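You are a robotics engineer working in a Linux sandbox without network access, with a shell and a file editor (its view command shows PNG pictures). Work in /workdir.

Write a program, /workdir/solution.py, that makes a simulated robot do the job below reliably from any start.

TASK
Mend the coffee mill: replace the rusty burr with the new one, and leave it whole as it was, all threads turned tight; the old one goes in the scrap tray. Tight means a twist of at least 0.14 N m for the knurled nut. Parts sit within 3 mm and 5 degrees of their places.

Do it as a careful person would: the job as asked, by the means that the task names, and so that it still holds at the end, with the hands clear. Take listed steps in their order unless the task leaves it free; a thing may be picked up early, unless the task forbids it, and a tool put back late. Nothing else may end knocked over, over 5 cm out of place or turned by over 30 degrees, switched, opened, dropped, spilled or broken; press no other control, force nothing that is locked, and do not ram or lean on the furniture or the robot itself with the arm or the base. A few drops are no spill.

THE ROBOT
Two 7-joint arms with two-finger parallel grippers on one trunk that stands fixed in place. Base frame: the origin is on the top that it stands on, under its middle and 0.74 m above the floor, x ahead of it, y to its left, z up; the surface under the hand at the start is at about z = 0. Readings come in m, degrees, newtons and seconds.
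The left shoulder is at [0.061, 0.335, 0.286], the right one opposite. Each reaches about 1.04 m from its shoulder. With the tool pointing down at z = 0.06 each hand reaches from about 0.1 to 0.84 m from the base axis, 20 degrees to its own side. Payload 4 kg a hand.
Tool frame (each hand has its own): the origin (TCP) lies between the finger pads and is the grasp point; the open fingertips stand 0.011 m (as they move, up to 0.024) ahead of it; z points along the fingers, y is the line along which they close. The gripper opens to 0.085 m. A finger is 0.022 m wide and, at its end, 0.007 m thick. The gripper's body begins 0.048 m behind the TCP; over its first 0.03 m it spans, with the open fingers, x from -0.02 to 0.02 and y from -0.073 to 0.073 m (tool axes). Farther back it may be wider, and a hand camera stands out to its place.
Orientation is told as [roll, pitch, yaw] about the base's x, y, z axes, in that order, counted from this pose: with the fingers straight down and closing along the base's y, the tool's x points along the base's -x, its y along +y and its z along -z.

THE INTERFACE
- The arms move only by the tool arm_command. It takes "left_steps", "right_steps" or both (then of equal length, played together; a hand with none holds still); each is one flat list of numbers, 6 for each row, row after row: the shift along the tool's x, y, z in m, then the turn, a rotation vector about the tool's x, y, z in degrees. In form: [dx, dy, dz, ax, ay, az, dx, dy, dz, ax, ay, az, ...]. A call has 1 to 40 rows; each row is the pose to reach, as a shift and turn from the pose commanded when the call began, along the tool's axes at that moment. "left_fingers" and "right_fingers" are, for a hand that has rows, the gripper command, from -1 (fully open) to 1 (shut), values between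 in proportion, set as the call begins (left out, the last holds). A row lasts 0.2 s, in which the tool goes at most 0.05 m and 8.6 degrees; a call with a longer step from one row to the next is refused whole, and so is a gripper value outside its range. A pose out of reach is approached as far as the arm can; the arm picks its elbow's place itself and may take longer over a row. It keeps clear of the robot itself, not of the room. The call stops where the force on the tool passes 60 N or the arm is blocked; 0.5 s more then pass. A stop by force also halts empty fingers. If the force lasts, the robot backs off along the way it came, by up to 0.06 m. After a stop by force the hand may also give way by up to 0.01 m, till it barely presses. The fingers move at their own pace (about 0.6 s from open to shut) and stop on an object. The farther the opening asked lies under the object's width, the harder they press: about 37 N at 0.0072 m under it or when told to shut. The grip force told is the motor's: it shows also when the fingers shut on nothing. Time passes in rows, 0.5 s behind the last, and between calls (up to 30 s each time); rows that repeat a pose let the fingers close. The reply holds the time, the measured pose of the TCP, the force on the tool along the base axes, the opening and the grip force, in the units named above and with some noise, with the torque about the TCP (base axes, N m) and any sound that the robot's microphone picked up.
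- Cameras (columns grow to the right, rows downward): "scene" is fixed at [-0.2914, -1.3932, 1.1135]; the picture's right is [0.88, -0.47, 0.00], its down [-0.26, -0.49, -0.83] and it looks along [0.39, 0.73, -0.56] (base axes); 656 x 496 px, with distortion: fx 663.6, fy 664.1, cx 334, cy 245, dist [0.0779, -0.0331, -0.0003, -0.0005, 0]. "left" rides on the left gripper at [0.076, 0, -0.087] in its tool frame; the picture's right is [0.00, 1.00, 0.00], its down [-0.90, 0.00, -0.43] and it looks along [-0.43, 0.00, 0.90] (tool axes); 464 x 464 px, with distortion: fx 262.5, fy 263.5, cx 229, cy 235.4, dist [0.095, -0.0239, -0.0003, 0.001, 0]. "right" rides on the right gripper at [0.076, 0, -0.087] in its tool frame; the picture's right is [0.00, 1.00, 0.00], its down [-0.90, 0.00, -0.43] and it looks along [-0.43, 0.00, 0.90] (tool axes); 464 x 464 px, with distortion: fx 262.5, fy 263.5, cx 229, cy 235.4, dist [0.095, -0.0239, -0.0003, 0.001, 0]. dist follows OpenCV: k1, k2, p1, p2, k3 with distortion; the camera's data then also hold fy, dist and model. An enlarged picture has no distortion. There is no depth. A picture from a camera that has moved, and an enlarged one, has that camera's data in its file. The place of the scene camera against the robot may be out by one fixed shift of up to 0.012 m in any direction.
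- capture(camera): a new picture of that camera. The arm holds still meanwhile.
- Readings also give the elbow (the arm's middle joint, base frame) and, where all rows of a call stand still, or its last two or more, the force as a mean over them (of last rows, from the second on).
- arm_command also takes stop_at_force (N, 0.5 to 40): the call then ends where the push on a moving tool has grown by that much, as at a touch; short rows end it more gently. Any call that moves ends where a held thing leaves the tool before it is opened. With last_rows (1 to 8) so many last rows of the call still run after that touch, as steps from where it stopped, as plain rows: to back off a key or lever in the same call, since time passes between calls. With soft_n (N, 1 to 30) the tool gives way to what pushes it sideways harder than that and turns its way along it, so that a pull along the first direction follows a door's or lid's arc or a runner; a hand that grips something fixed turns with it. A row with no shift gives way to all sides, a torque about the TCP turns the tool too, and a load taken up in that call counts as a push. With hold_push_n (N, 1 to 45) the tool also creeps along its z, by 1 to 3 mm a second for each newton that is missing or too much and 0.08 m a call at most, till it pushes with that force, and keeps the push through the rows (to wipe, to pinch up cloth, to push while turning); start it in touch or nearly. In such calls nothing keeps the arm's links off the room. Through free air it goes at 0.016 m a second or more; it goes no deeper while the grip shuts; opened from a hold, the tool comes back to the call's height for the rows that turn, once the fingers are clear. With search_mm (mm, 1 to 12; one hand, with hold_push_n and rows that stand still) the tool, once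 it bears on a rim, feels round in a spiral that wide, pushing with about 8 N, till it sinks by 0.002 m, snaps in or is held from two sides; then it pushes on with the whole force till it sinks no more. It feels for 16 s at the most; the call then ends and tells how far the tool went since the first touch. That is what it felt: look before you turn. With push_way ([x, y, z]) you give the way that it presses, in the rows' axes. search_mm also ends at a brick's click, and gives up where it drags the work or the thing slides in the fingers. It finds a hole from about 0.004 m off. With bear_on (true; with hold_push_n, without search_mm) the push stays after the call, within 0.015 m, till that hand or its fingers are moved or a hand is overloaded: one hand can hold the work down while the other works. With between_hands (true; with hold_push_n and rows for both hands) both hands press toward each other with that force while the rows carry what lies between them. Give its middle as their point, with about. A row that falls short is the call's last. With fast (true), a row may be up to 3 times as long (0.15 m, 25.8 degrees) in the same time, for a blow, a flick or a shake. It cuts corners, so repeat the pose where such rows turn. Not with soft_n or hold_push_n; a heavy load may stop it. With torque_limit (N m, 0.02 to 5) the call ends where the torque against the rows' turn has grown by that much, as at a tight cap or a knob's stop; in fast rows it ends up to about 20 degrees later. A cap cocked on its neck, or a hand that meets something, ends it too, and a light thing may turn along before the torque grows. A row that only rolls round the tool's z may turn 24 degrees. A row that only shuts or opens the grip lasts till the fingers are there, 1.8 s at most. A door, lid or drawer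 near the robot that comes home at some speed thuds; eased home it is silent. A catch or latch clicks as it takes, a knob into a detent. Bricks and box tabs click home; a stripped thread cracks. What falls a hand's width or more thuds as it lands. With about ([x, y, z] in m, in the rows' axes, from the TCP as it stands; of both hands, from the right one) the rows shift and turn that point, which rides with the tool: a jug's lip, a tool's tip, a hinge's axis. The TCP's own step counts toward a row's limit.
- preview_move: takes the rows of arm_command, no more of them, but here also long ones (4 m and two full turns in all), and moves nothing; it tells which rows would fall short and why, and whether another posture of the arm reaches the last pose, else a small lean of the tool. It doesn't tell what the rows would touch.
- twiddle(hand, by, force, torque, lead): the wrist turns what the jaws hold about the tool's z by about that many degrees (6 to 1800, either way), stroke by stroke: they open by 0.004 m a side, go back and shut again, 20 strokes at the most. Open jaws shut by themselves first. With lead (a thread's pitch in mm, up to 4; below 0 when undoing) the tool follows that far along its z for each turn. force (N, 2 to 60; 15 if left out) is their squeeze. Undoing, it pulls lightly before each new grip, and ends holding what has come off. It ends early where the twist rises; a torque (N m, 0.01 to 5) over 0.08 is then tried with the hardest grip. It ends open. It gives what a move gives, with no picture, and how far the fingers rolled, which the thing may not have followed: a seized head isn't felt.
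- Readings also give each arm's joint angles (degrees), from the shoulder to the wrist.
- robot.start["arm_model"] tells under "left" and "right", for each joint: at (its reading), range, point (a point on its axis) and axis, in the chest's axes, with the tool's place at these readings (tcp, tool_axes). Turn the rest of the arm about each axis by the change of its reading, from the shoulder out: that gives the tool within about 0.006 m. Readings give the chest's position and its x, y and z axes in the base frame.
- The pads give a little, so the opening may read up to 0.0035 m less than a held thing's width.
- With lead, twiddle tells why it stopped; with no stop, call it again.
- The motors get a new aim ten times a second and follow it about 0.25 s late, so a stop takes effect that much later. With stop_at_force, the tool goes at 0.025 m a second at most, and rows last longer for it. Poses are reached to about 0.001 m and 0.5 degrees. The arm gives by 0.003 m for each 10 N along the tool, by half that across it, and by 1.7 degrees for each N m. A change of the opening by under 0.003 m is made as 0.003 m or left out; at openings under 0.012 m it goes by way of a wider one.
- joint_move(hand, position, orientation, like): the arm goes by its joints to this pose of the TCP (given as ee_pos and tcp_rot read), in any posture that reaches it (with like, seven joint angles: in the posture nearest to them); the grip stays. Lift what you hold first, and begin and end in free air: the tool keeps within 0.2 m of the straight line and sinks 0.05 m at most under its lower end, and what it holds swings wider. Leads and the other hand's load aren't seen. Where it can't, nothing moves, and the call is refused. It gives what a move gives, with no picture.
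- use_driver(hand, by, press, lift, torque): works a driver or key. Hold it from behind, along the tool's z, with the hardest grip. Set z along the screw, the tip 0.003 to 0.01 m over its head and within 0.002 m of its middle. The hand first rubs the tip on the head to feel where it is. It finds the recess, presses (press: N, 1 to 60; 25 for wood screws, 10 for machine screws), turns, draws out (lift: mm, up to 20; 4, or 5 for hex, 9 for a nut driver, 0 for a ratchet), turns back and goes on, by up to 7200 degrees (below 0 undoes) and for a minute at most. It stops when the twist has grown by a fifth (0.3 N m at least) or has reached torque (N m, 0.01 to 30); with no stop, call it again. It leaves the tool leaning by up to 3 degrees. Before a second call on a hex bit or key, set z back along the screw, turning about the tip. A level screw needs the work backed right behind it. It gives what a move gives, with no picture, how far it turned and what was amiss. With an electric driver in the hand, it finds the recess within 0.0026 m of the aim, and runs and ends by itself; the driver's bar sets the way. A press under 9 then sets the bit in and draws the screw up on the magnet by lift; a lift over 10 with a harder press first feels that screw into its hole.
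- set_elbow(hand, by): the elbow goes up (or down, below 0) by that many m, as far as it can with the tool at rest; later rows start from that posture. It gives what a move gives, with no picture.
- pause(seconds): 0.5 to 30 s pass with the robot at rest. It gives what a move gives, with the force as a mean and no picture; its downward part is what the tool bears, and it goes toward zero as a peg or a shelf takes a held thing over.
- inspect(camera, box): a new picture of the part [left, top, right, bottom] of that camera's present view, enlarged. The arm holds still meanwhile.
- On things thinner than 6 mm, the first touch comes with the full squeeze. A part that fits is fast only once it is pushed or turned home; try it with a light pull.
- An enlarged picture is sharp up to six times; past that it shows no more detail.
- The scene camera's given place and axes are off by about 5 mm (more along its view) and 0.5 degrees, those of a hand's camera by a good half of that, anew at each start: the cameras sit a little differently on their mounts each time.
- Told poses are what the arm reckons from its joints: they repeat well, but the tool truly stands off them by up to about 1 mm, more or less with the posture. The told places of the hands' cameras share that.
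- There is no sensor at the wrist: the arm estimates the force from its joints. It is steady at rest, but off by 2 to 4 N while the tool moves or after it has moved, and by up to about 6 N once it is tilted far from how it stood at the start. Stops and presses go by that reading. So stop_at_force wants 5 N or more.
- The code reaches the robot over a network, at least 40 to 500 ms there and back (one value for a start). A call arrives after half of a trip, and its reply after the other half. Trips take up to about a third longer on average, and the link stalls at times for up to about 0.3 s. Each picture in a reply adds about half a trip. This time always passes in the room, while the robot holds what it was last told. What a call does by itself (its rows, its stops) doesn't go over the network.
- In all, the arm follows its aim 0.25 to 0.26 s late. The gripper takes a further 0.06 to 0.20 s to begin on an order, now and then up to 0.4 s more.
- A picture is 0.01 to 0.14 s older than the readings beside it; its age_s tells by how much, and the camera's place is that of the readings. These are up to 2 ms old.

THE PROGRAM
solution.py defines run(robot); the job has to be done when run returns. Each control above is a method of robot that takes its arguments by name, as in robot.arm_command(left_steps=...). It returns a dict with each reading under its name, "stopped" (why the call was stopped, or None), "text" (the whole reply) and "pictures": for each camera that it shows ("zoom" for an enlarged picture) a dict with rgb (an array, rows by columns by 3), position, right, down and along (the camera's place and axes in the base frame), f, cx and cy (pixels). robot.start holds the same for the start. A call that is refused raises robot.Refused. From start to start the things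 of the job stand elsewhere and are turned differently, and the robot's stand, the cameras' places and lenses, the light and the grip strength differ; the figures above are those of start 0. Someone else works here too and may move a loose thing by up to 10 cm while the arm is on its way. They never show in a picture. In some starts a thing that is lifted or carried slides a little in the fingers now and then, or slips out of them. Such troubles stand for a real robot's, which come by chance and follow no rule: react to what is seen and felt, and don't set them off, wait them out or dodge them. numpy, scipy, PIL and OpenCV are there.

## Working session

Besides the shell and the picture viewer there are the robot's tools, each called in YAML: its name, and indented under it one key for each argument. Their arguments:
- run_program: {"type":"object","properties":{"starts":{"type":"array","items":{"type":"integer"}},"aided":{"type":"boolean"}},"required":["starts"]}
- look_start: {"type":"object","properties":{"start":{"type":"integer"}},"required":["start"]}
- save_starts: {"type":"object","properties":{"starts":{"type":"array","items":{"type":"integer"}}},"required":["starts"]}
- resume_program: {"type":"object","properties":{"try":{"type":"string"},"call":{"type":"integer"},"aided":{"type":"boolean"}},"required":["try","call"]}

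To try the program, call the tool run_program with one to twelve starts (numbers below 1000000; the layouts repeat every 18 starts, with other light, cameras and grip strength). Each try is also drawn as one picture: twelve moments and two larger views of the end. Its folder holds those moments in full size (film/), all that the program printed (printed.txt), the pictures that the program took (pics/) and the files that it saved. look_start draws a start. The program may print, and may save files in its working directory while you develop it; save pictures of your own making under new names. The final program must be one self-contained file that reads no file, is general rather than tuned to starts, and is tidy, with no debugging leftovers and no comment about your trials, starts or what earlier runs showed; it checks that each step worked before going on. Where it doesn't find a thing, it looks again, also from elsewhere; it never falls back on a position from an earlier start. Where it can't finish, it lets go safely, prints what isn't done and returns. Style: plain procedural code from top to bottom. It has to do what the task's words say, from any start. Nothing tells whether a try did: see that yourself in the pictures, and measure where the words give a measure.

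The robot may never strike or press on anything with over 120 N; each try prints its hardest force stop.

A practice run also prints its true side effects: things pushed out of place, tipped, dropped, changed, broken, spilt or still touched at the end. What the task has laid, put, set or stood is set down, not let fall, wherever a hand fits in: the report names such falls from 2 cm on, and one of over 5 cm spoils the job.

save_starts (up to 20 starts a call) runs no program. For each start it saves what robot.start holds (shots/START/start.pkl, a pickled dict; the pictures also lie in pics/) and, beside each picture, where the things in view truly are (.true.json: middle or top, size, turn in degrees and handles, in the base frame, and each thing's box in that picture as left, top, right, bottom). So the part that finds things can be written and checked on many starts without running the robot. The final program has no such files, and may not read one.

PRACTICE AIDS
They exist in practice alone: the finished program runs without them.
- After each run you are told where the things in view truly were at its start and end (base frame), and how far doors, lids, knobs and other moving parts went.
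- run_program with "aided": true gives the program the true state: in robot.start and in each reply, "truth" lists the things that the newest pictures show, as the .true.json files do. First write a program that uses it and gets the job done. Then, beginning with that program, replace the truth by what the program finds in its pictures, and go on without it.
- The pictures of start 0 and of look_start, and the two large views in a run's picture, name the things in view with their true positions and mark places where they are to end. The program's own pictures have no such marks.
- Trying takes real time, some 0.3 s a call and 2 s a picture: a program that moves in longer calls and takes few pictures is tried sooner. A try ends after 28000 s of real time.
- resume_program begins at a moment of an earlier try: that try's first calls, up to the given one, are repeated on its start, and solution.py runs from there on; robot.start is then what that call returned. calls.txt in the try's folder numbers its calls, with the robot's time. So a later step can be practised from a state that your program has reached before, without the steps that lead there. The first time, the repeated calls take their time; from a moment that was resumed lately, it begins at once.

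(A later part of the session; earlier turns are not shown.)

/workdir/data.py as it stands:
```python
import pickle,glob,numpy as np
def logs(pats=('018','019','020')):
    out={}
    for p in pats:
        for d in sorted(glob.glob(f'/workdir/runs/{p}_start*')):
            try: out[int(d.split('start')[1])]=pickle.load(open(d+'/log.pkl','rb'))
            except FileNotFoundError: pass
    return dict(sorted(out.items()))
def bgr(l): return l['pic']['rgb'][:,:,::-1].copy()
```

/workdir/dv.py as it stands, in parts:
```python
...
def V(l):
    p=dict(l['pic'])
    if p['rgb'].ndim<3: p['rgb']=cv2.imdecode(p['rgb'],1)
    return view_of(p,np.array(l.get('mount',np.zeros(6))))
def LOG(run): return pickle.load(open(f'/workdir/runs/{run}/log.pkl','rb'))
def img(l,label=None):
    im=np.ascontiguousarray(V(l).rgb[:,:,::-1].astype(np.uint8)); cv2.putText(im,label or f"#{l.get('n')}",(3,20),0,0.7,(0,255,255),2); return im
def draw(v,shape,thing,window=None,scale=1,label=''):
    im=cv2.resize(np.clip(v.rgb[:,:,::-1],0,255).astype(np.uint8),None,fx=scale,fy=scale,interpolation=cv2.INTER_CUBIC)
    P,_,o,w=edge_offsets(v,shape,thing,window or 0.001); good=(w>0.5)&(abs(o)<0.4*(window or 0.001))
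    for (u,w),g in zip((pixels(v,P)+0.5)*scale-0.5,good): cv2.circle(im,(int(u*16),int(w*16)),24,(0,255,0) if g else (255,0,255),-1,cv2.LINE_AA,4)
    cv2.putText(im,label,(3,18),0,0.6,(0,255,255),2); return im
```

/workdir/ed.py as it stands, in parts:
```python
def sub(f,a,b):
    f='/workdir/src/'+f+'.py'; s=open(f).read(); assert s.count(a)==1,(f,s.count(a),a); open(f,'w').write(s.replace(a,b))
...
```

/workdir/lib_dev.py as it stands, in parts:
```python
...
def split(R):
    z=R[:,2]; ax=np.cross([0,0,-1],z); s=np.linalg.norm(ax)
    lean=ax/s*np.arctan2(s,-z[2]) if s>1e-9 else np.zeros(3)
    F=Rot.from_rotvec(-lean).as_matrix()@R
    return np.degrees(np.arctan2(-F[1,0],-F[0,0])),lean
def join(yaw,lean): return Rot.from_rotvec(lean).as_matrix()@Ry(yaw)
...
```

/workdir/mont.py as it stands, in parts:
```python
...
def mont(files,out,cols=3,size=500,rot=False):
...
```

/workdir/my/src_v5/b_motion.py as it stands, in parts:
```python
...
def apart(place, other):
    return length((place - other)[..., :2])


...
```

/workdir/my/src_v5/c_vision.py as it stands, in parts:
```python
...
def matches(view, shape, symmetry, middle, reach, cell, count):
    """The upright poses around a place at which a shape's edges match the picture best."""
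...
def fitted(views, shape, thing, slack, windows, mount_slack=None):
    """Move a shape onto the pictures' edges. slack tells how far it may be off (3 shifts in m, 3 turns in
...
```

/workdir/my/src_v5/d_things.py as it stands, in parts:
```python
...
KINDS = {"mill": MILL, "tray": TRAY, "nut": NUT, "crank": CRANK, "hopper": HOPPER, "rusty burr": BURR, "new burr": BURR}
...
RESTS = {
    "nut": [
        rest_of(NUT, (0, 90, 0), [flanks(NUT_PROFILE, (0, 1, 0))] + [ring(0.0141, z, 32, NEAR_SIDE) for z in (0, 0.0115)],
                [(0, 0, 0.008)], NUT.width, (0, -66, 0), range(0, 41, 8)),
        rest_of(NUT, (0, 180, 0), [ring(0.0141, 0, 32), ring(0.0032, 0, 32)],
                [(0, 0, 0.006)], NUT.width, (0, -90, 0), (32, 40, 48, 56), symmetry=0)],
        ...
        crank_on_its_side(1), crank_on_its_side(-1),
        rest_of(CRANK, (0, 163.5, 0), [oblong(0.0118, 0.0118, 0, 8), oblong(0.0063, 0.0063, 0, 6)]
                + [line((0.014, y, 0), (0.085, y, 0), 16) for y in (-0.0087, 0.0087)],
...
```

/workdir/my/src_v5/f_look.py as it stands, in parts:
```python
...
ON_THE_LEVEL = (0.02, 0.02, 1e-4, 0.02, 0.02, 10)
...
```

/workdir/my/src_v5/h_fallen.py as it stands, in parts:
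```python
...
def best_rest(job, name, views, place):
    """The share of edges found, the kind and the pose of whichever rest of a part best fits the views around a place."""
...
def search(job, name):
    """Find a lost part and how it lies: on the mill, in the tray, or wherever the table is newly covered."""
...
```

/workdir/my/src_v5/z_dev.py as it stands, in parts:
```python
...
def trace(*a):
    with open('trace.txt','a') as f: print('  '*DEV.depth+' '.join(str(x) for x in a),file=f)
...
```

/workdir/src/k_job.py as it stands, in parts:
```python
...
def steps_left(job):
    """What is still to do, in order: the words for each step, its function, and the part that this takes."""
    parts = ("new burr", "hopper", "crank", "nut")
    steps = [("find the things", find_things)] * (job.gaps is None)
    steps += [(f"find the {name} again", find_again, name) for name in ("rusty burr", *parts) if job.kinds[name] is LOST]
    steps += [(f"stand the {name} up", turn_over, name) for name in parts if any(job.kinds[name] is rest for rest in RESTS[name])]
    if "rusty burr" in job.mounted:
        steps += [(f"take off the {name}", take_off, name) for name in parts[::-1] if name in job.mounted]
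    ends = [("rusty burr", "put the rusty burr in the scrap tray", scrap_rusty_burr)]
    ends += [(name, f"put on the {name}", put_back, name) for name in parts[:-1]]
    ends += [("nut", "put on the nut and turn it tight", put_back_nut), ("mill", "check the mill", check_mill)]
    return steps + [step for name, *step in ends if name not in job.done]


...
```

```bash
cd /workdir; cat dv.py t15.py t7.py t16.py ed.py
```

```text
import sys,glob,pickle
src=''.join(open(f).read() for f in sorted(glob.glob('/workdir/src/[a-y]_*.py')))
exec(compile(src,'sol','exec'))
from data import *
import mont
def V(l):
    p=dict(l['pic'])
    if p['rgb'].ndim<3: p['rgb']=cv2.imdecode(p['rgb'],1)
    return view_of(p,np.array(l.get('mount',np.zeros(6))))
def LOG(run): return pickle.load(open(f'/workdir/runs/{run}/log.pkl','rb'))
def img(l,label=None):
    im=np.ascontiguousarray(V(l).rgb[:,:,::-1].astype(np.uint8)); cv2.putText(im,label or f"#{l.get('n')}",(3,20),0,0.7,(0,255,255),2); return im
def draw(v,shape,thing,window=None,scale=1,label=''):
    im=cv2.resize(np.clip(v.rgb[:,:,::-1],0,255).astype(np.uint8),None,fx=scale,fy=scale,interpolation=cv2.INTER_CUBIC)
    P,_,o,w=edge_offsets(v,shape,thing,window or 0.001); good=(w>0.5)&(abs(o)<0.4*(window or 0.001))
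    for (u,w),g in zip((pixels(v,P)+0.5)*scale-0.5,good): cv2.circle(im,(int(u*16),int(w*16)),24,(0,255,0) if g else (255,0,255),-1,cv2.LINE_AA,4)
    cv2.putText(im,label,(3,18),0,0.6,(0,255,255),2); return im
# show logged pictures: run:n,n ...
from dv import *
ims=[]
for spec in sys.argv[1:]:
    run,idx=spec.split(':'); L=LOG(run); ims+=[img(L[int(i)],run[4:]+' '+i) for i in idx.split(',')]
mont.mont(ims,'my/a.png',min(len(ims),4),330)
# best_rest on logged search pictures: t7.py run name first-index...
from dv import *
TN={'mill':'coffee mill','nut':'knurled nut','crank':'mill crank','hopper':'copper hopper','rusty burr':'rusty burr','new burr':'new burr','tray':'handmill scrap'}
ims=[]
for spec in sys.argv[1:]:
    run,name,*idx=spec.split(':')
    L=[l for l in LOG(run) if l['tag'] in(('search',name),('rest',name)) and l['call']=='inspect']
    print([l['n'] for l in L][:12])
    for i in map(int,idx):
        vs=[V(l) for l in L[i:i+2]]; t=L[i]['truth'][TN[name]]; place=at(t['centre'],0)+[0.005,-0.005,0]
        s,k,th=best_rest(SimpleNamespace(things={},gaps=None),name,vs,place)
        print(name,t['centre'],t['tilt'],round(s,2),np.round(th[0],3),round(yaw_of(th)),[x is k for x in [KINDS[name]]+RESTS[name]].index(True))
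        for v in vs:
            im=draw(v,k.edges,th,scale=2); p=(pixels(v,th[0][None]+0.01*UP)[0]*2).astype(int); r=int(k.radius*1.3*v.focal[0]/length(v.position-th[0])*2)
            im=cv2.copyMakeBorder(im,r,r,r,r,0); c=im[max(p[1],0):p[1]+2*r,max(p[0],0):p[0]+2*r]; ims+=[c] if c.size else []
mont.mont(ims,'my/a.png',4,330)
# offline: load a state, fit a rest on logged pictures, and rate the grips
from t2 import *
def load(run,call):
    job=SimpleNamespace(**pickle.load(open(f'runs/{run}/state_{call}.pkl','rb'))); job.kinds=dict(KINDS)
    job.kinds.update({n:LOST if i=='lost' else RESTS[n][i] for n,i in job.rests.items()}); return job
if __name__=='__main__':
    run,call,name,a,b=sys.argv[1:6]; job=load(run,call); L=LOG(run); vs=[V(L[int(a)]),V(L[int(b)])]
    t=[v for k,v in L[int(a)]['truth'].items() if name in k][0]
    s,k,th=best_rest(job,name,vs,at(t['centre'],0)); print(s,th[0],yaw_of(th),charted(table_room(job,job.things),th[0][None]))
    job.kinds[name],job.things[name]=k,th
    for h in HANDS:
        e=ease_with(job,h,name,th,k.grips); i=e.argmax(); print(h,e.max(),i,tilt_of((k.grips[0][i],k.grips[1][i])))
def sub(f,a,b):
    f='/workdir/src/'+f+'.py'; s=open(f).read(); assert s.count(a)==1,(f,s.count(a),a); open(f,'w').write(s.replace(a,b))
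def cut(f,a,b,new):
    f='/workdir/src/'+f+'.py'; s=open(f).read(); i=s.index(a); j=s.index(b,i) if b else len(s); open(f,'w').write(s[:i]+new+s[j:])
```

```bash
cd /workdir; awk '/SLIP rusty/{f=1} f' runs/042_start27/trace.txt | grep '#\|best_rest' | head -16 | tr '\n' ' '; python - <<'E'
from dv import *
L=LOG('042_start27'); s=[l for l in L if l['tag']==('search','rusty burr')]
print([l['n'] for l in s])
L2=LOG('042_start31')
E
cat mont.py
```

```text
  #64 capture   #65 inspect   #66 capture   #67 inspect best_rest [0.707, 0.038, 0.0] -> 0.0000 None   #68 capture   #69 inspect   #70 capture   #71 inspect best_rest [0.74, -0.081, 0.004] -> 0.0000 None   #72 capture   #73 inspect   #74 capture   #75 inspect best_rest [0.51, 0.05, 0.0] -> 0.0000 None   #76 capture [64, 65, 66, 67, 68, 69, 70, 71, 72, 73, 74, 75, 76, 77, 78, 79, 80, 81, 82, 83, 84, 85, 86, 87, 88, 89, 90, 91, 92, 93, 94, 95]
import sys,cv2,numpy as np,glob,os
def mont(files,out,cols=3,size=500,rot=False):
    ims=[]
    for f in files:
        i=cv2.imread(f) if isinstance(f,str) else f
        if rot: i=np.ascontiguousarray(i[::-1,::-1])
        s=size/max(i.shape[:2]); i=cv2.resize(i,None,fx=s,fy=s,interpolation=cv2.INTER_CUBIC if s>1 else cv2.INTER_AREA)
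        c=np.zeros((size,size,3),np.uint8); c[:min(size,i.shape[0]),:min(size,i.shape[1])]=i[:size,:size]
        if isinstance(f,str): cv2.putText(c,os.path.basename(f)[:-4],(3,14),0,0.45,(0,255,255),1)
        ims.append(c)
    while len(ims)%cols: ims.append(np.zeros_like(ims[0]))
    cv2.imwrite(out,np.vstack([np.hstack(ims[i:i+cols]) for i in range(0,len(ims),cols)]))
if __name__=='__main__':
    a=sys.argv[1:]; rot=False
    if a[0]=='-r': rot=True; a=a[1:]
    mont(a[3:],a[0],int(a[1]),int(a[2]),rot)
```

```bash
cd /workdir; python - <<'E'
from dv import *
L=LOG('042_start27'); L2=LOG('042_start31'); L3=LOG('042_start35')
ims=[img(L[i]) for i in (72,73,74,75)]+[img(L2[i]) for i in (172,173,174,175)]
s=[l['n'] for l in L3 if l['tag']==('search','crank')]; print(s)
ims+=[img(L3[i]) for i in (s[0],s[2],s[9],s[11])]
mont.mont(ims,'my/a.png',4,380)
E
```

```text
[42, 43, 44, 45]Traceback (most recent call last):
  File "<stdin>", line 5, in <module>
IndexError: list index out of range
```

View /workdir/my/a.png

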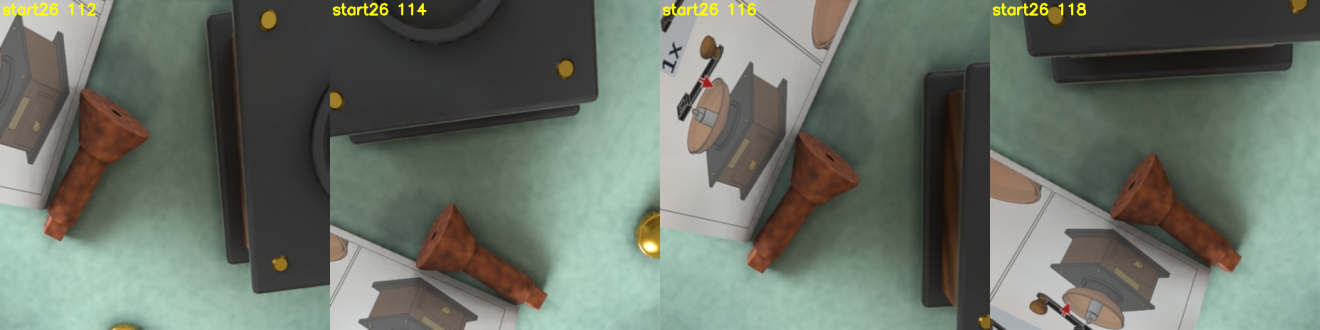

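```bash
cd /workdir; python - <<'E'
from dv import *
L=LOG('042_start27'); L2=LOG('042_start31'); L3=LOG('042_start35')
ims=[img(L[i]) for i in (72,73,74,75)]+[img(L2[i]) for i in (172,173,174,175)]
ims+=[img(L3[i]) for i in (42,44,51,53)]
mont.mont(ims,'my/a.png',4,380)
E
```

```text
(no output)
```

View /workdir/my/a.png

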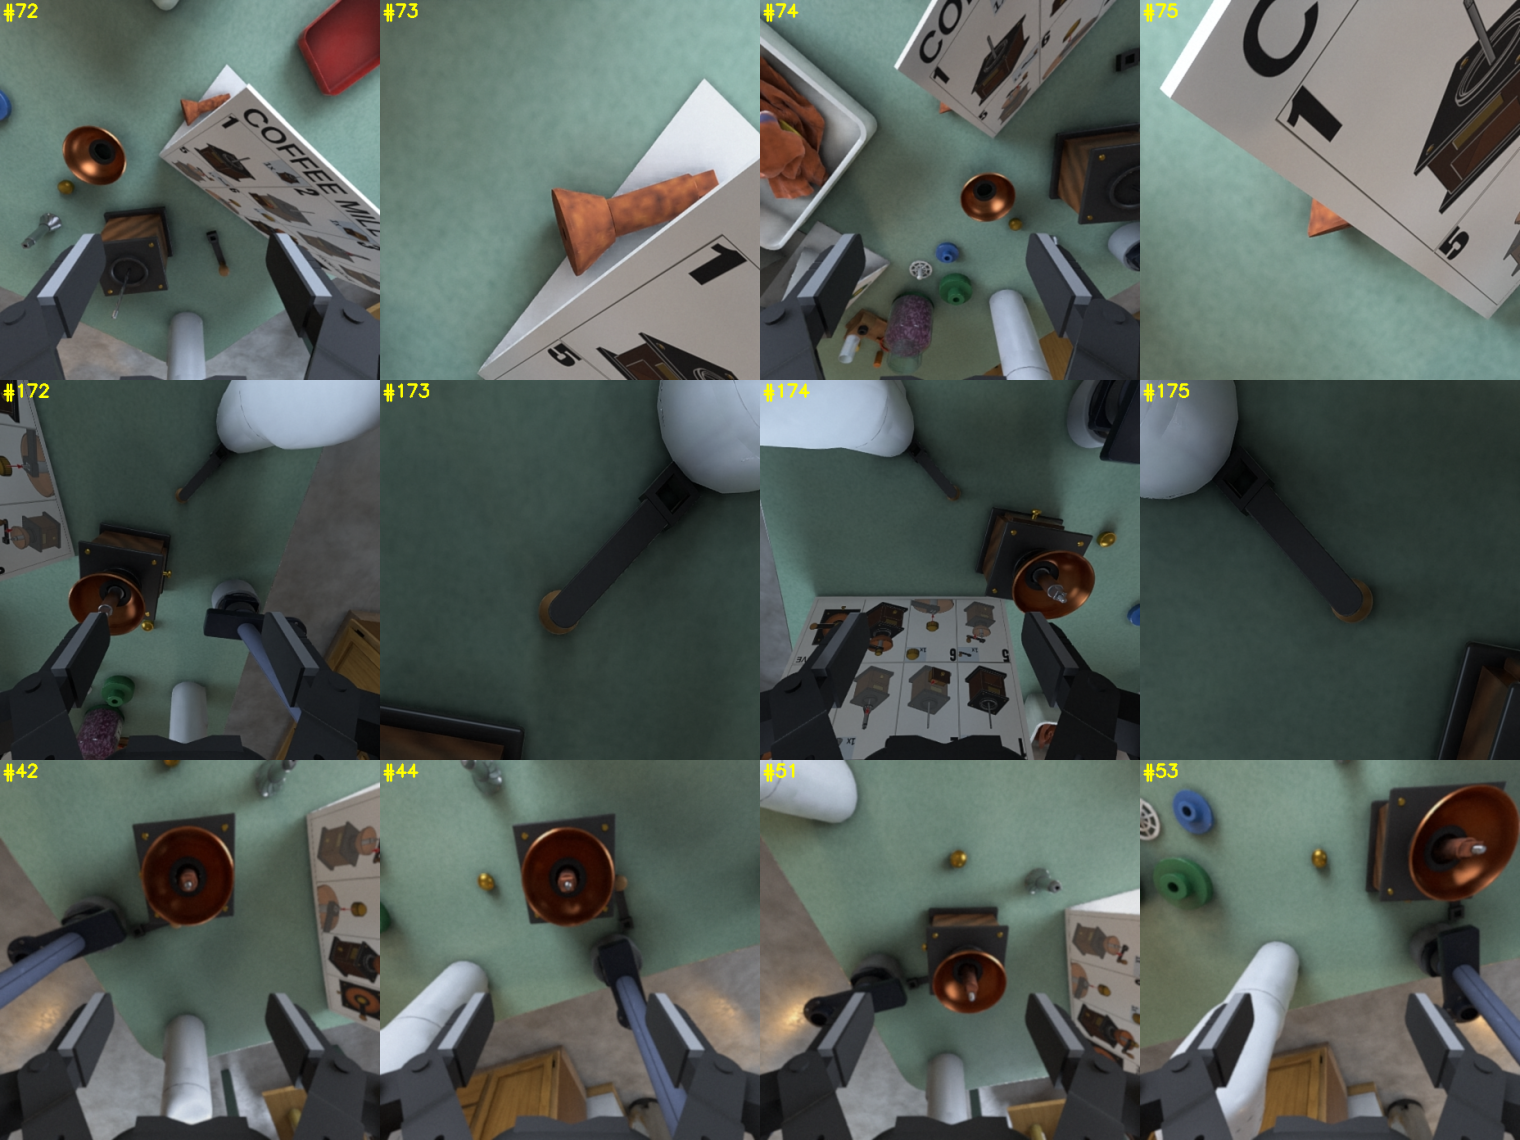

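```bash
cd /workdir; for d in runs/0[2-4]*; do grep -H 'left the tool' $d/trace.txt 2>/dev/null | grep SLIP | sed -e 's/runs.//; s/.trace.txt: *SLIP//' | cut -c1-120; done; ls runs | cut -c1-3 | uniq -c | tr '\n' ';'
```

```text
022_start2 rusty burr P(587.6,129.1,345.3 y-99.1 t6.1)  t=312.4 r T(581.0,127.1,409.9 y-118 l32.6) F[5.2, -6.5, 0.1] o0.
022_start5 rusty burr P(523.2,188.8,341.9 y123.7 t0.7)  t=345.8 l T(523.2,189.6,406.9 y164 l0.7) F[-2.8, -5.5, 0.1] o0.0
023_start12 crank P(321.3,-407.2,44.0 y3.5 t0.0)  t=300.4 r T(321.3,-407.2,70.0 y-176 l0.0) F[-0.6, -0.8, -0.9] o0.0 g28
025_start12 hopper P(505.9,-299.1,168.2 y94.5 t0.2)  t=305.9 r T(493.1,-250.3,240.9 y-166 l11.3) F[-0.4, -0.5, -0.3] o0.
025_start2 rusty burr P(728.8,80.3,86.4 y-103.5 t0.7)  t=300.6 r T(728.9,81.0,151.4 y-123 l27.4) F[-0.4, -1.4, -0.6] o0.
026_start0 hopper P(182.5,46.9,152.1 y-150.3 t2.0)  t=381.3 r T(159.0,88.9,226.3 y-150 l9.5) F[-1.1, 0.6, -0.5] o0.0 g28
028_start15 nut P(169.0,-6.0,227.0 y-18.8 t0.2)  t=242.5 r T(168.9,-6.0,253.0 y1 l0.2) F[-0.7, -0.3, 0.8] o0.0 g26.4 el0
028_start15 hopper P(251.5,130.6,65.3 y-138.0 t0.3)  t=356.1 r T(240.8,180.5,137.5 y-168 l11.8) F[-1.6, 2.0, 0.1] o0.0 g
028_start15 rusty burr P(267.0,-14.5,159.6 y-127.6 t0.1)  t=397.2 r T(267.0,-14.7,224.6 y-138 l24.1) F[-0.6, 0.8, -0.4] 
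030_start10 rusty burr P(571.7,120.0,240.5 y-30.8 t0.6)  t=323.9 r T(571.6,119.4,305.5 y-141 l16.4) F[-0.7, -0.4, 0.1] o
031_start15 rusty burr P(259.3,69.0,142.2 y-124.9 t0.3)  t=358.1 r T(259.6,69.0,207.2 y-135 l23.8) F[-0.5, 0.2, -1.3] o0
031_start15 nut P(264.4,94.1,121.8 y-159.7 t0.3)  t=646.1 r T(264.5,94.1,147.8 y-110 l0.3) F[0.0, 0.0, -0.1] o0.0 g24.9 
031_start8 hopper P(185.1,-76.7,175.2 y-144.0 t0.2)  t=334.4 l T(226.0,-46.7,247.7 y126 l11.5) F[-1.3, 1.4, -1.6] o0.0 g
031_start8 new burr P(116.8,72.1,107.9 y3.9 t1.0)  t=431.2 r T(116.2,71.1,172.9 y-126 l15.0) F[1.0, 0.2, -2.4] o0.0 g27.
032_start8 new burr P(116.8,72.1,107.9 y3.9 t1.0)  t=431.2 r T(116.2,70.9,172.9 y-126 l15.0) F[1.0, 0.2, -2.4] o0.0 g27.
035_start13 hopper P(228.5,-65.2,169.3 y-91.2 t0.4)  t=255.5 r T(196.9,-26.2,242.2 y-141 l11.1) F[-0.6, -0.6, -0.4] o0.0
035_start13 nut P(191.5,98.8,40.9 y-20.1 t0.2)  t=439.2 r T(191.4,98.8,66.9 y-110 l0.2) F[-0.6, -1.4, -0.1] o0.0 g29.1 e
035_start13 nut P(191.3,101.1,41.1 y-20.5 t0.4)  t=513.1 r T(191.1,101.1,67.1 y-111 l0.4) F[-0.8, -0.9, -0.6] o0.0 g32.7
035_start5 rusty burr P(604.6,38.0,233.3 y153.6 t0.3)  t=345.0 l T(604.4,38.3,298.3 y164 l0.3) F[-1.9, 0.4, 1.1] o0.0 g2
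035_start5 rusty burr P(605.1,54.9,40.8 y133.9 t0.2)  t=380.6 l T(605.3,55.1,105.8 y154 l3.9) F[1.0, 0.9, 0.8] o0.0 g28.
035_start5 rusty burr P(481.8,29.2,338.8 y143.9 t0.1)  t=420.9 l T(481.8,29.4,403.8 y134 l8.1) F[-1.2, -0.4, -1.3] o0.0 
040_start30 nut P(503.9,-300.9,238.1 y-155.5 t0.2)  t=287.9 r T(504.0,-300.9,264.1 y-65 l0.2) F[0.0, 0.6, -0.2] o0.0 g27
040_start30 nut P(327.0,-225.7,46.8 y100.4 t65.8)  t=509.0 r T(331.2,-249.9,60.7 y-80 l49.8) F[0.9, 0.9, 0.6] o0.0 g26.6
042_start28 rusty burr P(244.4,-79.0,191.1 y-33.7 t0.3)  t=330.4 r T(244.1,-79.2,256.1 y-144 l16.3) F[2.2, -1.7, 0.3] o0
      1 002;      1 003;      1 004;      1 005;      1 006;      1 007;      1 008;      1 009;      1 010;      1 011;      1 012;      1 013;      1 014;      1 015;      4 016;      4 017;      3 018;     12 019;      3 020;      2 021;      4 022;      6 023;      1 024;      2 025;      4 026;      1 027;     12 028;      1 029;      1 030;      7 031;      1 032;      1 033;      1 034;      8 035;      1 036;      1 037;      1 038;      1 039;      8 040;      1 041;      9 042;
```

```bash
cd /workdir; cat t2.py | head -20; cat > t17.py <<'E'
# shares of each rest on logged search pictures, with and without brightening
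from dv import *
TN={'mill':'coffee mill','nut':'knurled nut','crank':'mill crank','hopper':'copper hopper','rusty burr':'rusty burr','new burr':'new burr','tray':'handmill scrap'}
def shares(name,views,place):
    out=[]
    for kind in [KINDS[name]]+RESTS[name]:
        best=(0,None)
        for view in views:
            for start in matches(view,kind.edges,kind.symmetry,place,0.04+kind.middle,0.0015,2):
                th,s=fitted(views,kind.edges,start,ON_THE_LEVEL,(0.003,0.0015,0.001))
                if s>best[0]: best=(s,th)
        out.append(round(best[0],2))
    return out
import glob,os,re
for d in sorted(glob.glob('runs/0[34]*')):
    run=os.path.basename(d)
    if run<'035' or not os.path.exists(d+'/log.pkl'): continue
    L=LOG(run); T=open(d+'/trace.txt').read().split('\n')
    for i,line in enumerate(T):
        m=re.search(r'best_rest \[(.*?)\] -> (\S+)',line)
        if not m: continue
        ns=[int(x) for x in re.findall(r'#(\d+) inspect','\n'.join(T[max(i-7,0):i]))][-2:]
        if len(ns)<2 or L[ns[0]]['tag'][0] not in('search','closer_look','check_hold','calibrate','height_of'): continue
        lost=[re.search(r'SLIP (.*?) P',x).group(1) for x in T[:i] if 'SLIP' in x]
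        if not lost: continue
        name=lost[-1]; place=np.array(eval(m.group(1))); t=L[ns[0]]['truth'].get(TN[name])
        there=t and apart(np.array(t['centre']),place)<0.05
        if not there and np.random.rand()<0.75: continue
        vs=[V(L[n]) for n in ns]; a=shares(name,vs,place); med=[int(np.median(v.rgb.mean(-1))) for v in vs]
        for v in vs: v.rgb=v.rgb*max(1,110/np.median(v.rgb.mean(-1)))
        print(run,ns,name,'THERE tilt %s'%t['tilt'] if there else '-',med,a,shares(name,vs,place),flush=True)
E
timeout 560 python t17.py
```

```text
from dv import *
import time,os
def jobs():
    if os.path.exists('my/jobs.pkl'): return pickle.load(open('my/jobs.pkl','rb'))
    L=logs(); J={}
    for s in L:
        T=L[s]['T']
        job=SimpleNamespace(things={},mounted={"nut","crank","hopper","rusty burr"},hand=None,gaps=None,held=None,crank_turn=0)
        job.overviews=[V(l) for l in L[s]['log'] if l['tag'] in ('survey','mill','burr','tray')]
        for k,t in (('mill',T['coffee mill']),('tray',T['handmill scrap']),('new burr',T['new burr'])):
            job.things[k]=upright(at(t.get('centre',t.get('top')),0),t['yaw'])
        chart_room(job); job.things.update({n:seat_of(job,n) for n in job.mounted}); job.overviews=[]; job.gaps=job.gaps.astype(np.float32); J[s]=job
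    pickle.dump(J,open('my/jobs.pkl','wb')); return J
import dv; dv.pose=lambda job,hand: job.tool
def chart_img(job):
    H=(job.gaps==0).sum(-1); im=cv2.applyColorMap((H*15).astype(np.uint8),cv2.COLORMAP_BONE); im[H==0]=(40,70,40); return cv2.resize(im,None,fx=3,fy=3,interpolation=0)
def px(p): i=(p-CHART[0,0])[:2]/0.01*3+1; return int(i[1]),int(i[0])
if __name__=='__main__':
  ims=[]
  for s,job in jobs().items():
035_start1 [42, 44] crank THERE tilt 82 [148, 148] [np.float32(0.31), np.float32(0.36), np.float32(0.49), np.float32(0.28)] [np.float32(0.31), np.float32(0.36), np.float32(0.49), np.float32(0.28)]
035_start1 [60, 62] crank THERE tilt 0 [133, 142] [np.float32(0.7), np.float32(0.32), np.float32(0.27), np.float32(0.38)] [np.float32(0.7), np.float32(0.32), np.float32(0.27), np.float32(0.38)]
035_start1 [86, 88] rusty burr THERE tilt 100 [223, 225] [np.float32(0.19), np.float32(0.73)] [np.float32(0.19), np.float32(0.73)]
035_start13 [123, 125] nut THERE tilt 0 [148, 156] [np.float32(0.51), np.float32(0.42), np.float32(0.38)] [np.float32(0.51), np.float32(0.42), np.float32(0.38)]
035_start13 [145, 147] nut THERE tilt 0 [154, 146] [np.float32(0.55), np.float32(0.45), np.float32(0.43)] [np.float32(0.55), np.float32(0.45), np.float32(0.43)]
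035_start4 [34, 36] nut THERE tilt 138 [109, 118] [np.float32(0.14), np.float32(0.31), np.float32(0.19)] [np.float32(0.16), np.float32(0.3), np.float32(0.15)]
035_start5 [53, 55] rusty burr THERE tilt 0 [122, 129] [np.float32(0.81), np.float32(0.22)] [np.float32(0.81), np.float32(0.22)]
035_start5 [60, 62] rusty burr THERE tilt 0 [116, 141] [np.float32(0.9), np.float32(0.25)] [np.float32(0.9), np.float32(0.25)]
035_start9 [57, 59] rusty burr THERE tilt 0 [102, 102] [np.float32(0.85), np.float32(0.18)] [np.float32(0.86), np.float32(0.19)]
037_start4 [7, 9] nut THERE tilt 138 [196, 181] [np.float32(0.2), np.float32(0.5), np.float32(0.18)] [np.float32(0.2), np.float32(0.5), np.float32(0.18)]
037_start4 [11, 13] nut - [139, 120] [np.float32(0.2), np.float32(0.62), np.float32(0.32)] [np.float32(0.2), np.float32(0.62), np.float32(0.32)]
037_start4 [49, 51] nut THERE tilt 180 [190, 189] [np.float32(0.35), np.float32(0.4), np.float32(0.83)] [np.float32(0.35), np.float32(0.4), np.float32(0.83)]
037_start4 [55, 57] nut THERE tilt 90 [168, 174] [np.float32(0.36), np.float32(0.73), np.float32(0.4)] [np.float32(0.36), np.float32(0.73), np.float32(0.4)]
038_start4 [8, 10] nut THERE tilt 0 [143, 140] [np.float32(0.62), np.float32(0.37), np.float32(0.33)] [np.float32(0.62), np.float32(0.37), np.float32(0.33)]
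039_start4 [4, 6] nut - [141, 148] [np.float32(0.08), np.float32(0.25), np.float32(0.01)] [np.float32(0.08), np.float32(0.25), np.float32(0.01)]
039_start4 [8, 10] nut THERE tilt 0 [135, 152] [np.float32(0.66), np.float32(0.43), np.float32(0.43)] [np.float32(0.66), np.float32(0.43), np.float32(0.43)]
040_start18 [34, 36] nut - [85, 93] [np.float32(0.0), np.float32(0.01), np.float32(0.01)] [np.float32(0.01), np.float32(0.02), np.float32(0.03)]
040_start18 [38, 40] nut THERE tilt 0 [99, 95] [np.float32(0.68), np.float32(0.47), np.float32(0.46)] [np.float32(0.69), np.float32(0.45), np.float32(0.47)]
040_start21 [63, 65] hopper THERE tilt 0 [136, 127] [np.float32(0.89), np.float32(0.22), np.float32(0.17)] [np.float32(0.89), np.float32(0.22), np.float32(0.17)]
040_start26 [112, 114] rusty burr THERE tilt 100 [93, 93] [np.float32(0.21), np.float32(0.32)] [np.float32(0.22), np.float32(0.32)]
040_start26 [116, 118] rusty burr THERE tilt 100 [101, 97] [np.float32(0.21), np.float32(0.89)] [np.float32(0.21), np.float32(0.89)]
040_start26 [120, 122] rusty burr THERE tilt 100 [140, 135] [np.float32(0.23), np.float32(0.89)] [np.float32(0.23), np.float32(0.89)]
040_start26 [128, 130] rusty burr - [87, 88] [np.float32(0.12), np.float32(0.17)] [np.float32(0.14), np.float32(0.19)]
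040_start26 [132, 134] rusty burr - [135, 140] [np.float32(0.19), np.float32(0.15)] [np.float32(0.19), np.float32(0.15)]
040_start26 [136, 138] rusty burr - [130, 138] [np.float32(0.34), np.float32(0.19)] [np.float32(0.34), np.float32(0.19)]
040_start26 [146, 148] rusty burr - [136, 133] [np.float32(0.09), np.float32(0.25)] [np.float32(0.09), np.float32(0.25)]
040_start26 [150, 152] rusty burr - [134, 125] [np.float32(0.14), np.float32(0.24)] [np.float32(0.14), np.float32(0.24)]
040_start30 [46, 48] nut THERE tilt 90 [48, 46] [np.float32(0.32), np.float32(0.5), np.float32(0.28)] [np.float32(0.44), np.float32(0.5), np.float32(0.35)]
040_start30 [79, 81] nut - [132, 135] [np.float32(0.11), np.float32(0.13), np.float32(0.07)] [np.float32(0.11), np.float32(0.13), np.float32(0.07)]
040_start30 [83, 85] nut THERE tilt 90 [139, 147] [np.float32(0.41), np.float32(0.78), np.float32(0.35)] [np.float32(0.41), np.float32(0.78), np.float32(0.35)]
040_start30 [94, 96] nut THERE tilt 0 [136, 130] [np.float32(0.72), np.float32(0.46), np.float32(0.49)] [np.float32(0.72), np.float32(0.46), np.float32(0.49)]
042_start22 [34, 36] nut THERE tilt 162 [152, 141] [np.float32(0.38), np.float32(0.44), np.float32(0.64)] [np.float32(0.38), np.float32(0.44), np.float32(0.64)]
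042_start22 [45, 47] nut THERE tilt 90 [132, 136] [np.float32(0.35), np.float32(0.66), np.float32(0.45)] [np.float32(0.35), np.float32(0.66), np.float32(0.45)]
042_start22 [57, 59] nut THERE tilt 0 [121, 124] [np.float32(0.66), np.float32(0.38), np.float32(0.39)] [np.float32(0.66), np.float32(0.38), np.float32(0.39)]
042_start22 [97, 99] rusty burr THERE tilt 100 [115, 106] [np.float32(0.21), np.float32(0.89)] [np.float32(0.22), np.float32(0.89)]
042_start22 [113, 115] new burr THERE tilt 0 [78, 82] [np.float32(0.77), np.float32(0.1)] [np.float32(0.8), np.float32(0.15)]
042_start27 [73, 75] rusty burr THERE tilt 98 [132, 142] [np.float32(0.23), np.float32(0.37)] [np.float32(0.23), np.float32(0.37)]
042_start29 [57, 59] rusty burr THERE tilt 0 [115, 121] [np.float32(0.82), np.float32(0.16)] [np.float32(0.82), np.float32(0.16)]
042_start29 [80, 82] new burr THERE tilt 100 [129, 125] [np.float32(0.23), np.float32(0.64)] [np.float32(0.23), np.float32(0.64)]
042_start29 [86, 88] new burr THERE tilt 100 [116, 108] [np.float32(0.29), np.float32(0.64)] [np.float32(0.29), np.float32(0.64)]
042_start29 [92, 94] new burr THERE tilt 0 [141, 131] [np.float32(0.76), np.float32(0.2)] [np.float32(0.76), np.float32(0.2)]
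042_start31 [102, 104] crank THERE tilt 82 [99, 101] [np.float32(0.25), np.float32(0.66), np.float32(0.19), np.float32(0.24)] [np.float32(0.27), np.float32(0.67), np.float32(0.21), np.float32(0.26)]
042_start31 [108, 110] crank THERE tilt 0 [100, 101] [np.float32(0.76), np.float32(0.25), np.float32(0.31), np.float32(0.35)] [np.float32(0.77), np.float32(0.28), np.float32(0.31), np.float32(0.36)]
042_start31 [169, 171] crank - [102, 91] [np.float32(0.24), np.float32(0.13), np.float32(0.17), np.float32(0.18)] [np.float32(0.23), np.float32(0.15), np.float32(0.16), np.float32(0.21)]
042_start31 [173, 175] crank THERE tilt 164 [59, 51] [np.float32(0.39), np.float32(0.17), np.float32(0.21), np.float32(0.31)] [np.float32(0.46), np.float32(0.22), np.float32(0.31), np.float32(0.35)]
042_start31 [195, 197] crank - [94, 98] [np.float32(0.01), np.float32(0.01), np.float32(0.01), np.float32(0.01)] [np.float32(0.01), np.float32(0.01), np.float32(0.01), np.float32(0.01)]
042_start31 [227, 229] crank - [117, 109] [np.float32(0.27), np.float32(0.34), np.float32(0.34), np.float32(0.17)] [np.float32(0.27), np.float32(0.35), np.float32(0.33), np.float32(0.18)]
042_start31 [231, 233] crank THERE tilt 164 [43, 42] [np.float32(0.37), np.float32(0.2), np.float32(0.16), np.float32(0.28)] [np.float32(0.46), np.float32(0.33), np.float32(0.3), np.float32(0.39)]
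042_start31 [235, 237] crank - [62, 70] [np.float32(0.38), np.float32(0.29), np.float32(0.31), np.float32(0.37)] [np.float32(0.42), np.float32(0.29), np.float32(0.35), np.float32(0.35)]
042_start31 [239, 241] crank THERE tilt 164 [55, 55] [np.float32(0.46), np.float32(0.16), np.float32(0.21), np.float32(0.36)] [np.float32(0.54), np.float32(0.3), np.float32(0.31), np.float32(0.47)]
042_start32 [34, 36] nut THERE tilt 0 [177, 175] [np.float32(0.59), np.float32(0.51), np.float32(0.46)] [np.float32(0.59), np.float32(0.51), np.float32(0.46)]
042_start32 [49, 51] crank THERE tilt 0 [156, 149] [np.float32(0.63), np.float32(0.33), np.float32(0.31), np.float32(0.46)] [np.float32(0.63), np.float32(0.33), np.float32(0.31), np.float32(0.46)]
042_start35 [52, 54] crank - [144, 139] [np.float32(0.3), np.float32(0.22), np.float32(0.2), np.float32(0.2)] [np.float32(0.3), np.float32(0.22), np.float32(0.2), np.float32(0.2)]
```

```bash
cd /workdir; python - <<'E'
from ed import *
sub('d_things','(0, 163.5, 0)','(0, -163.5, 0)')
E
cat > t18.py <<'E'
from dv import *
exec(open('t17.py').read().split('import glob')[0].split('from dv import *')[1])
L=LOG('042_start31'); ims=[]
for ns,place in (((173,175),(0.14,-0.22,0)),((231,233),(0.12,-0.24,0)),((239,241),(0.12,-0.24,0))):
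    vs=[V(L[n]) for n in ns]; place=np.array(place); a=shares('crank',vs,place)
    for v in vs: v.rgb=v.rgb*max(1,110/np.percentile(v.rgb.mean(-1),70))
    print(np.round(a,2),np.round(shares('crank',vs,place),2))
    s,k,th=best_rest(SimpleNamespace(things={},gaps=None,held=None),'crank',vs,place)
    ims+=[draw(v,k.edges,th,scale=1.5) for v in vs]
mont.mont(ims,'my/a.png',3,480)
E
python t18.py
```

```text
[0.39 0.17 0.21 0.41] [0.45 0.21 0.29 0.48]
[0.38 0.16 0.22 0.42] [0.45 0.3  0.26 0.52]
[0.46 0.22 0.2  0.57] [0.52 0.26 0.26 0.64]
```

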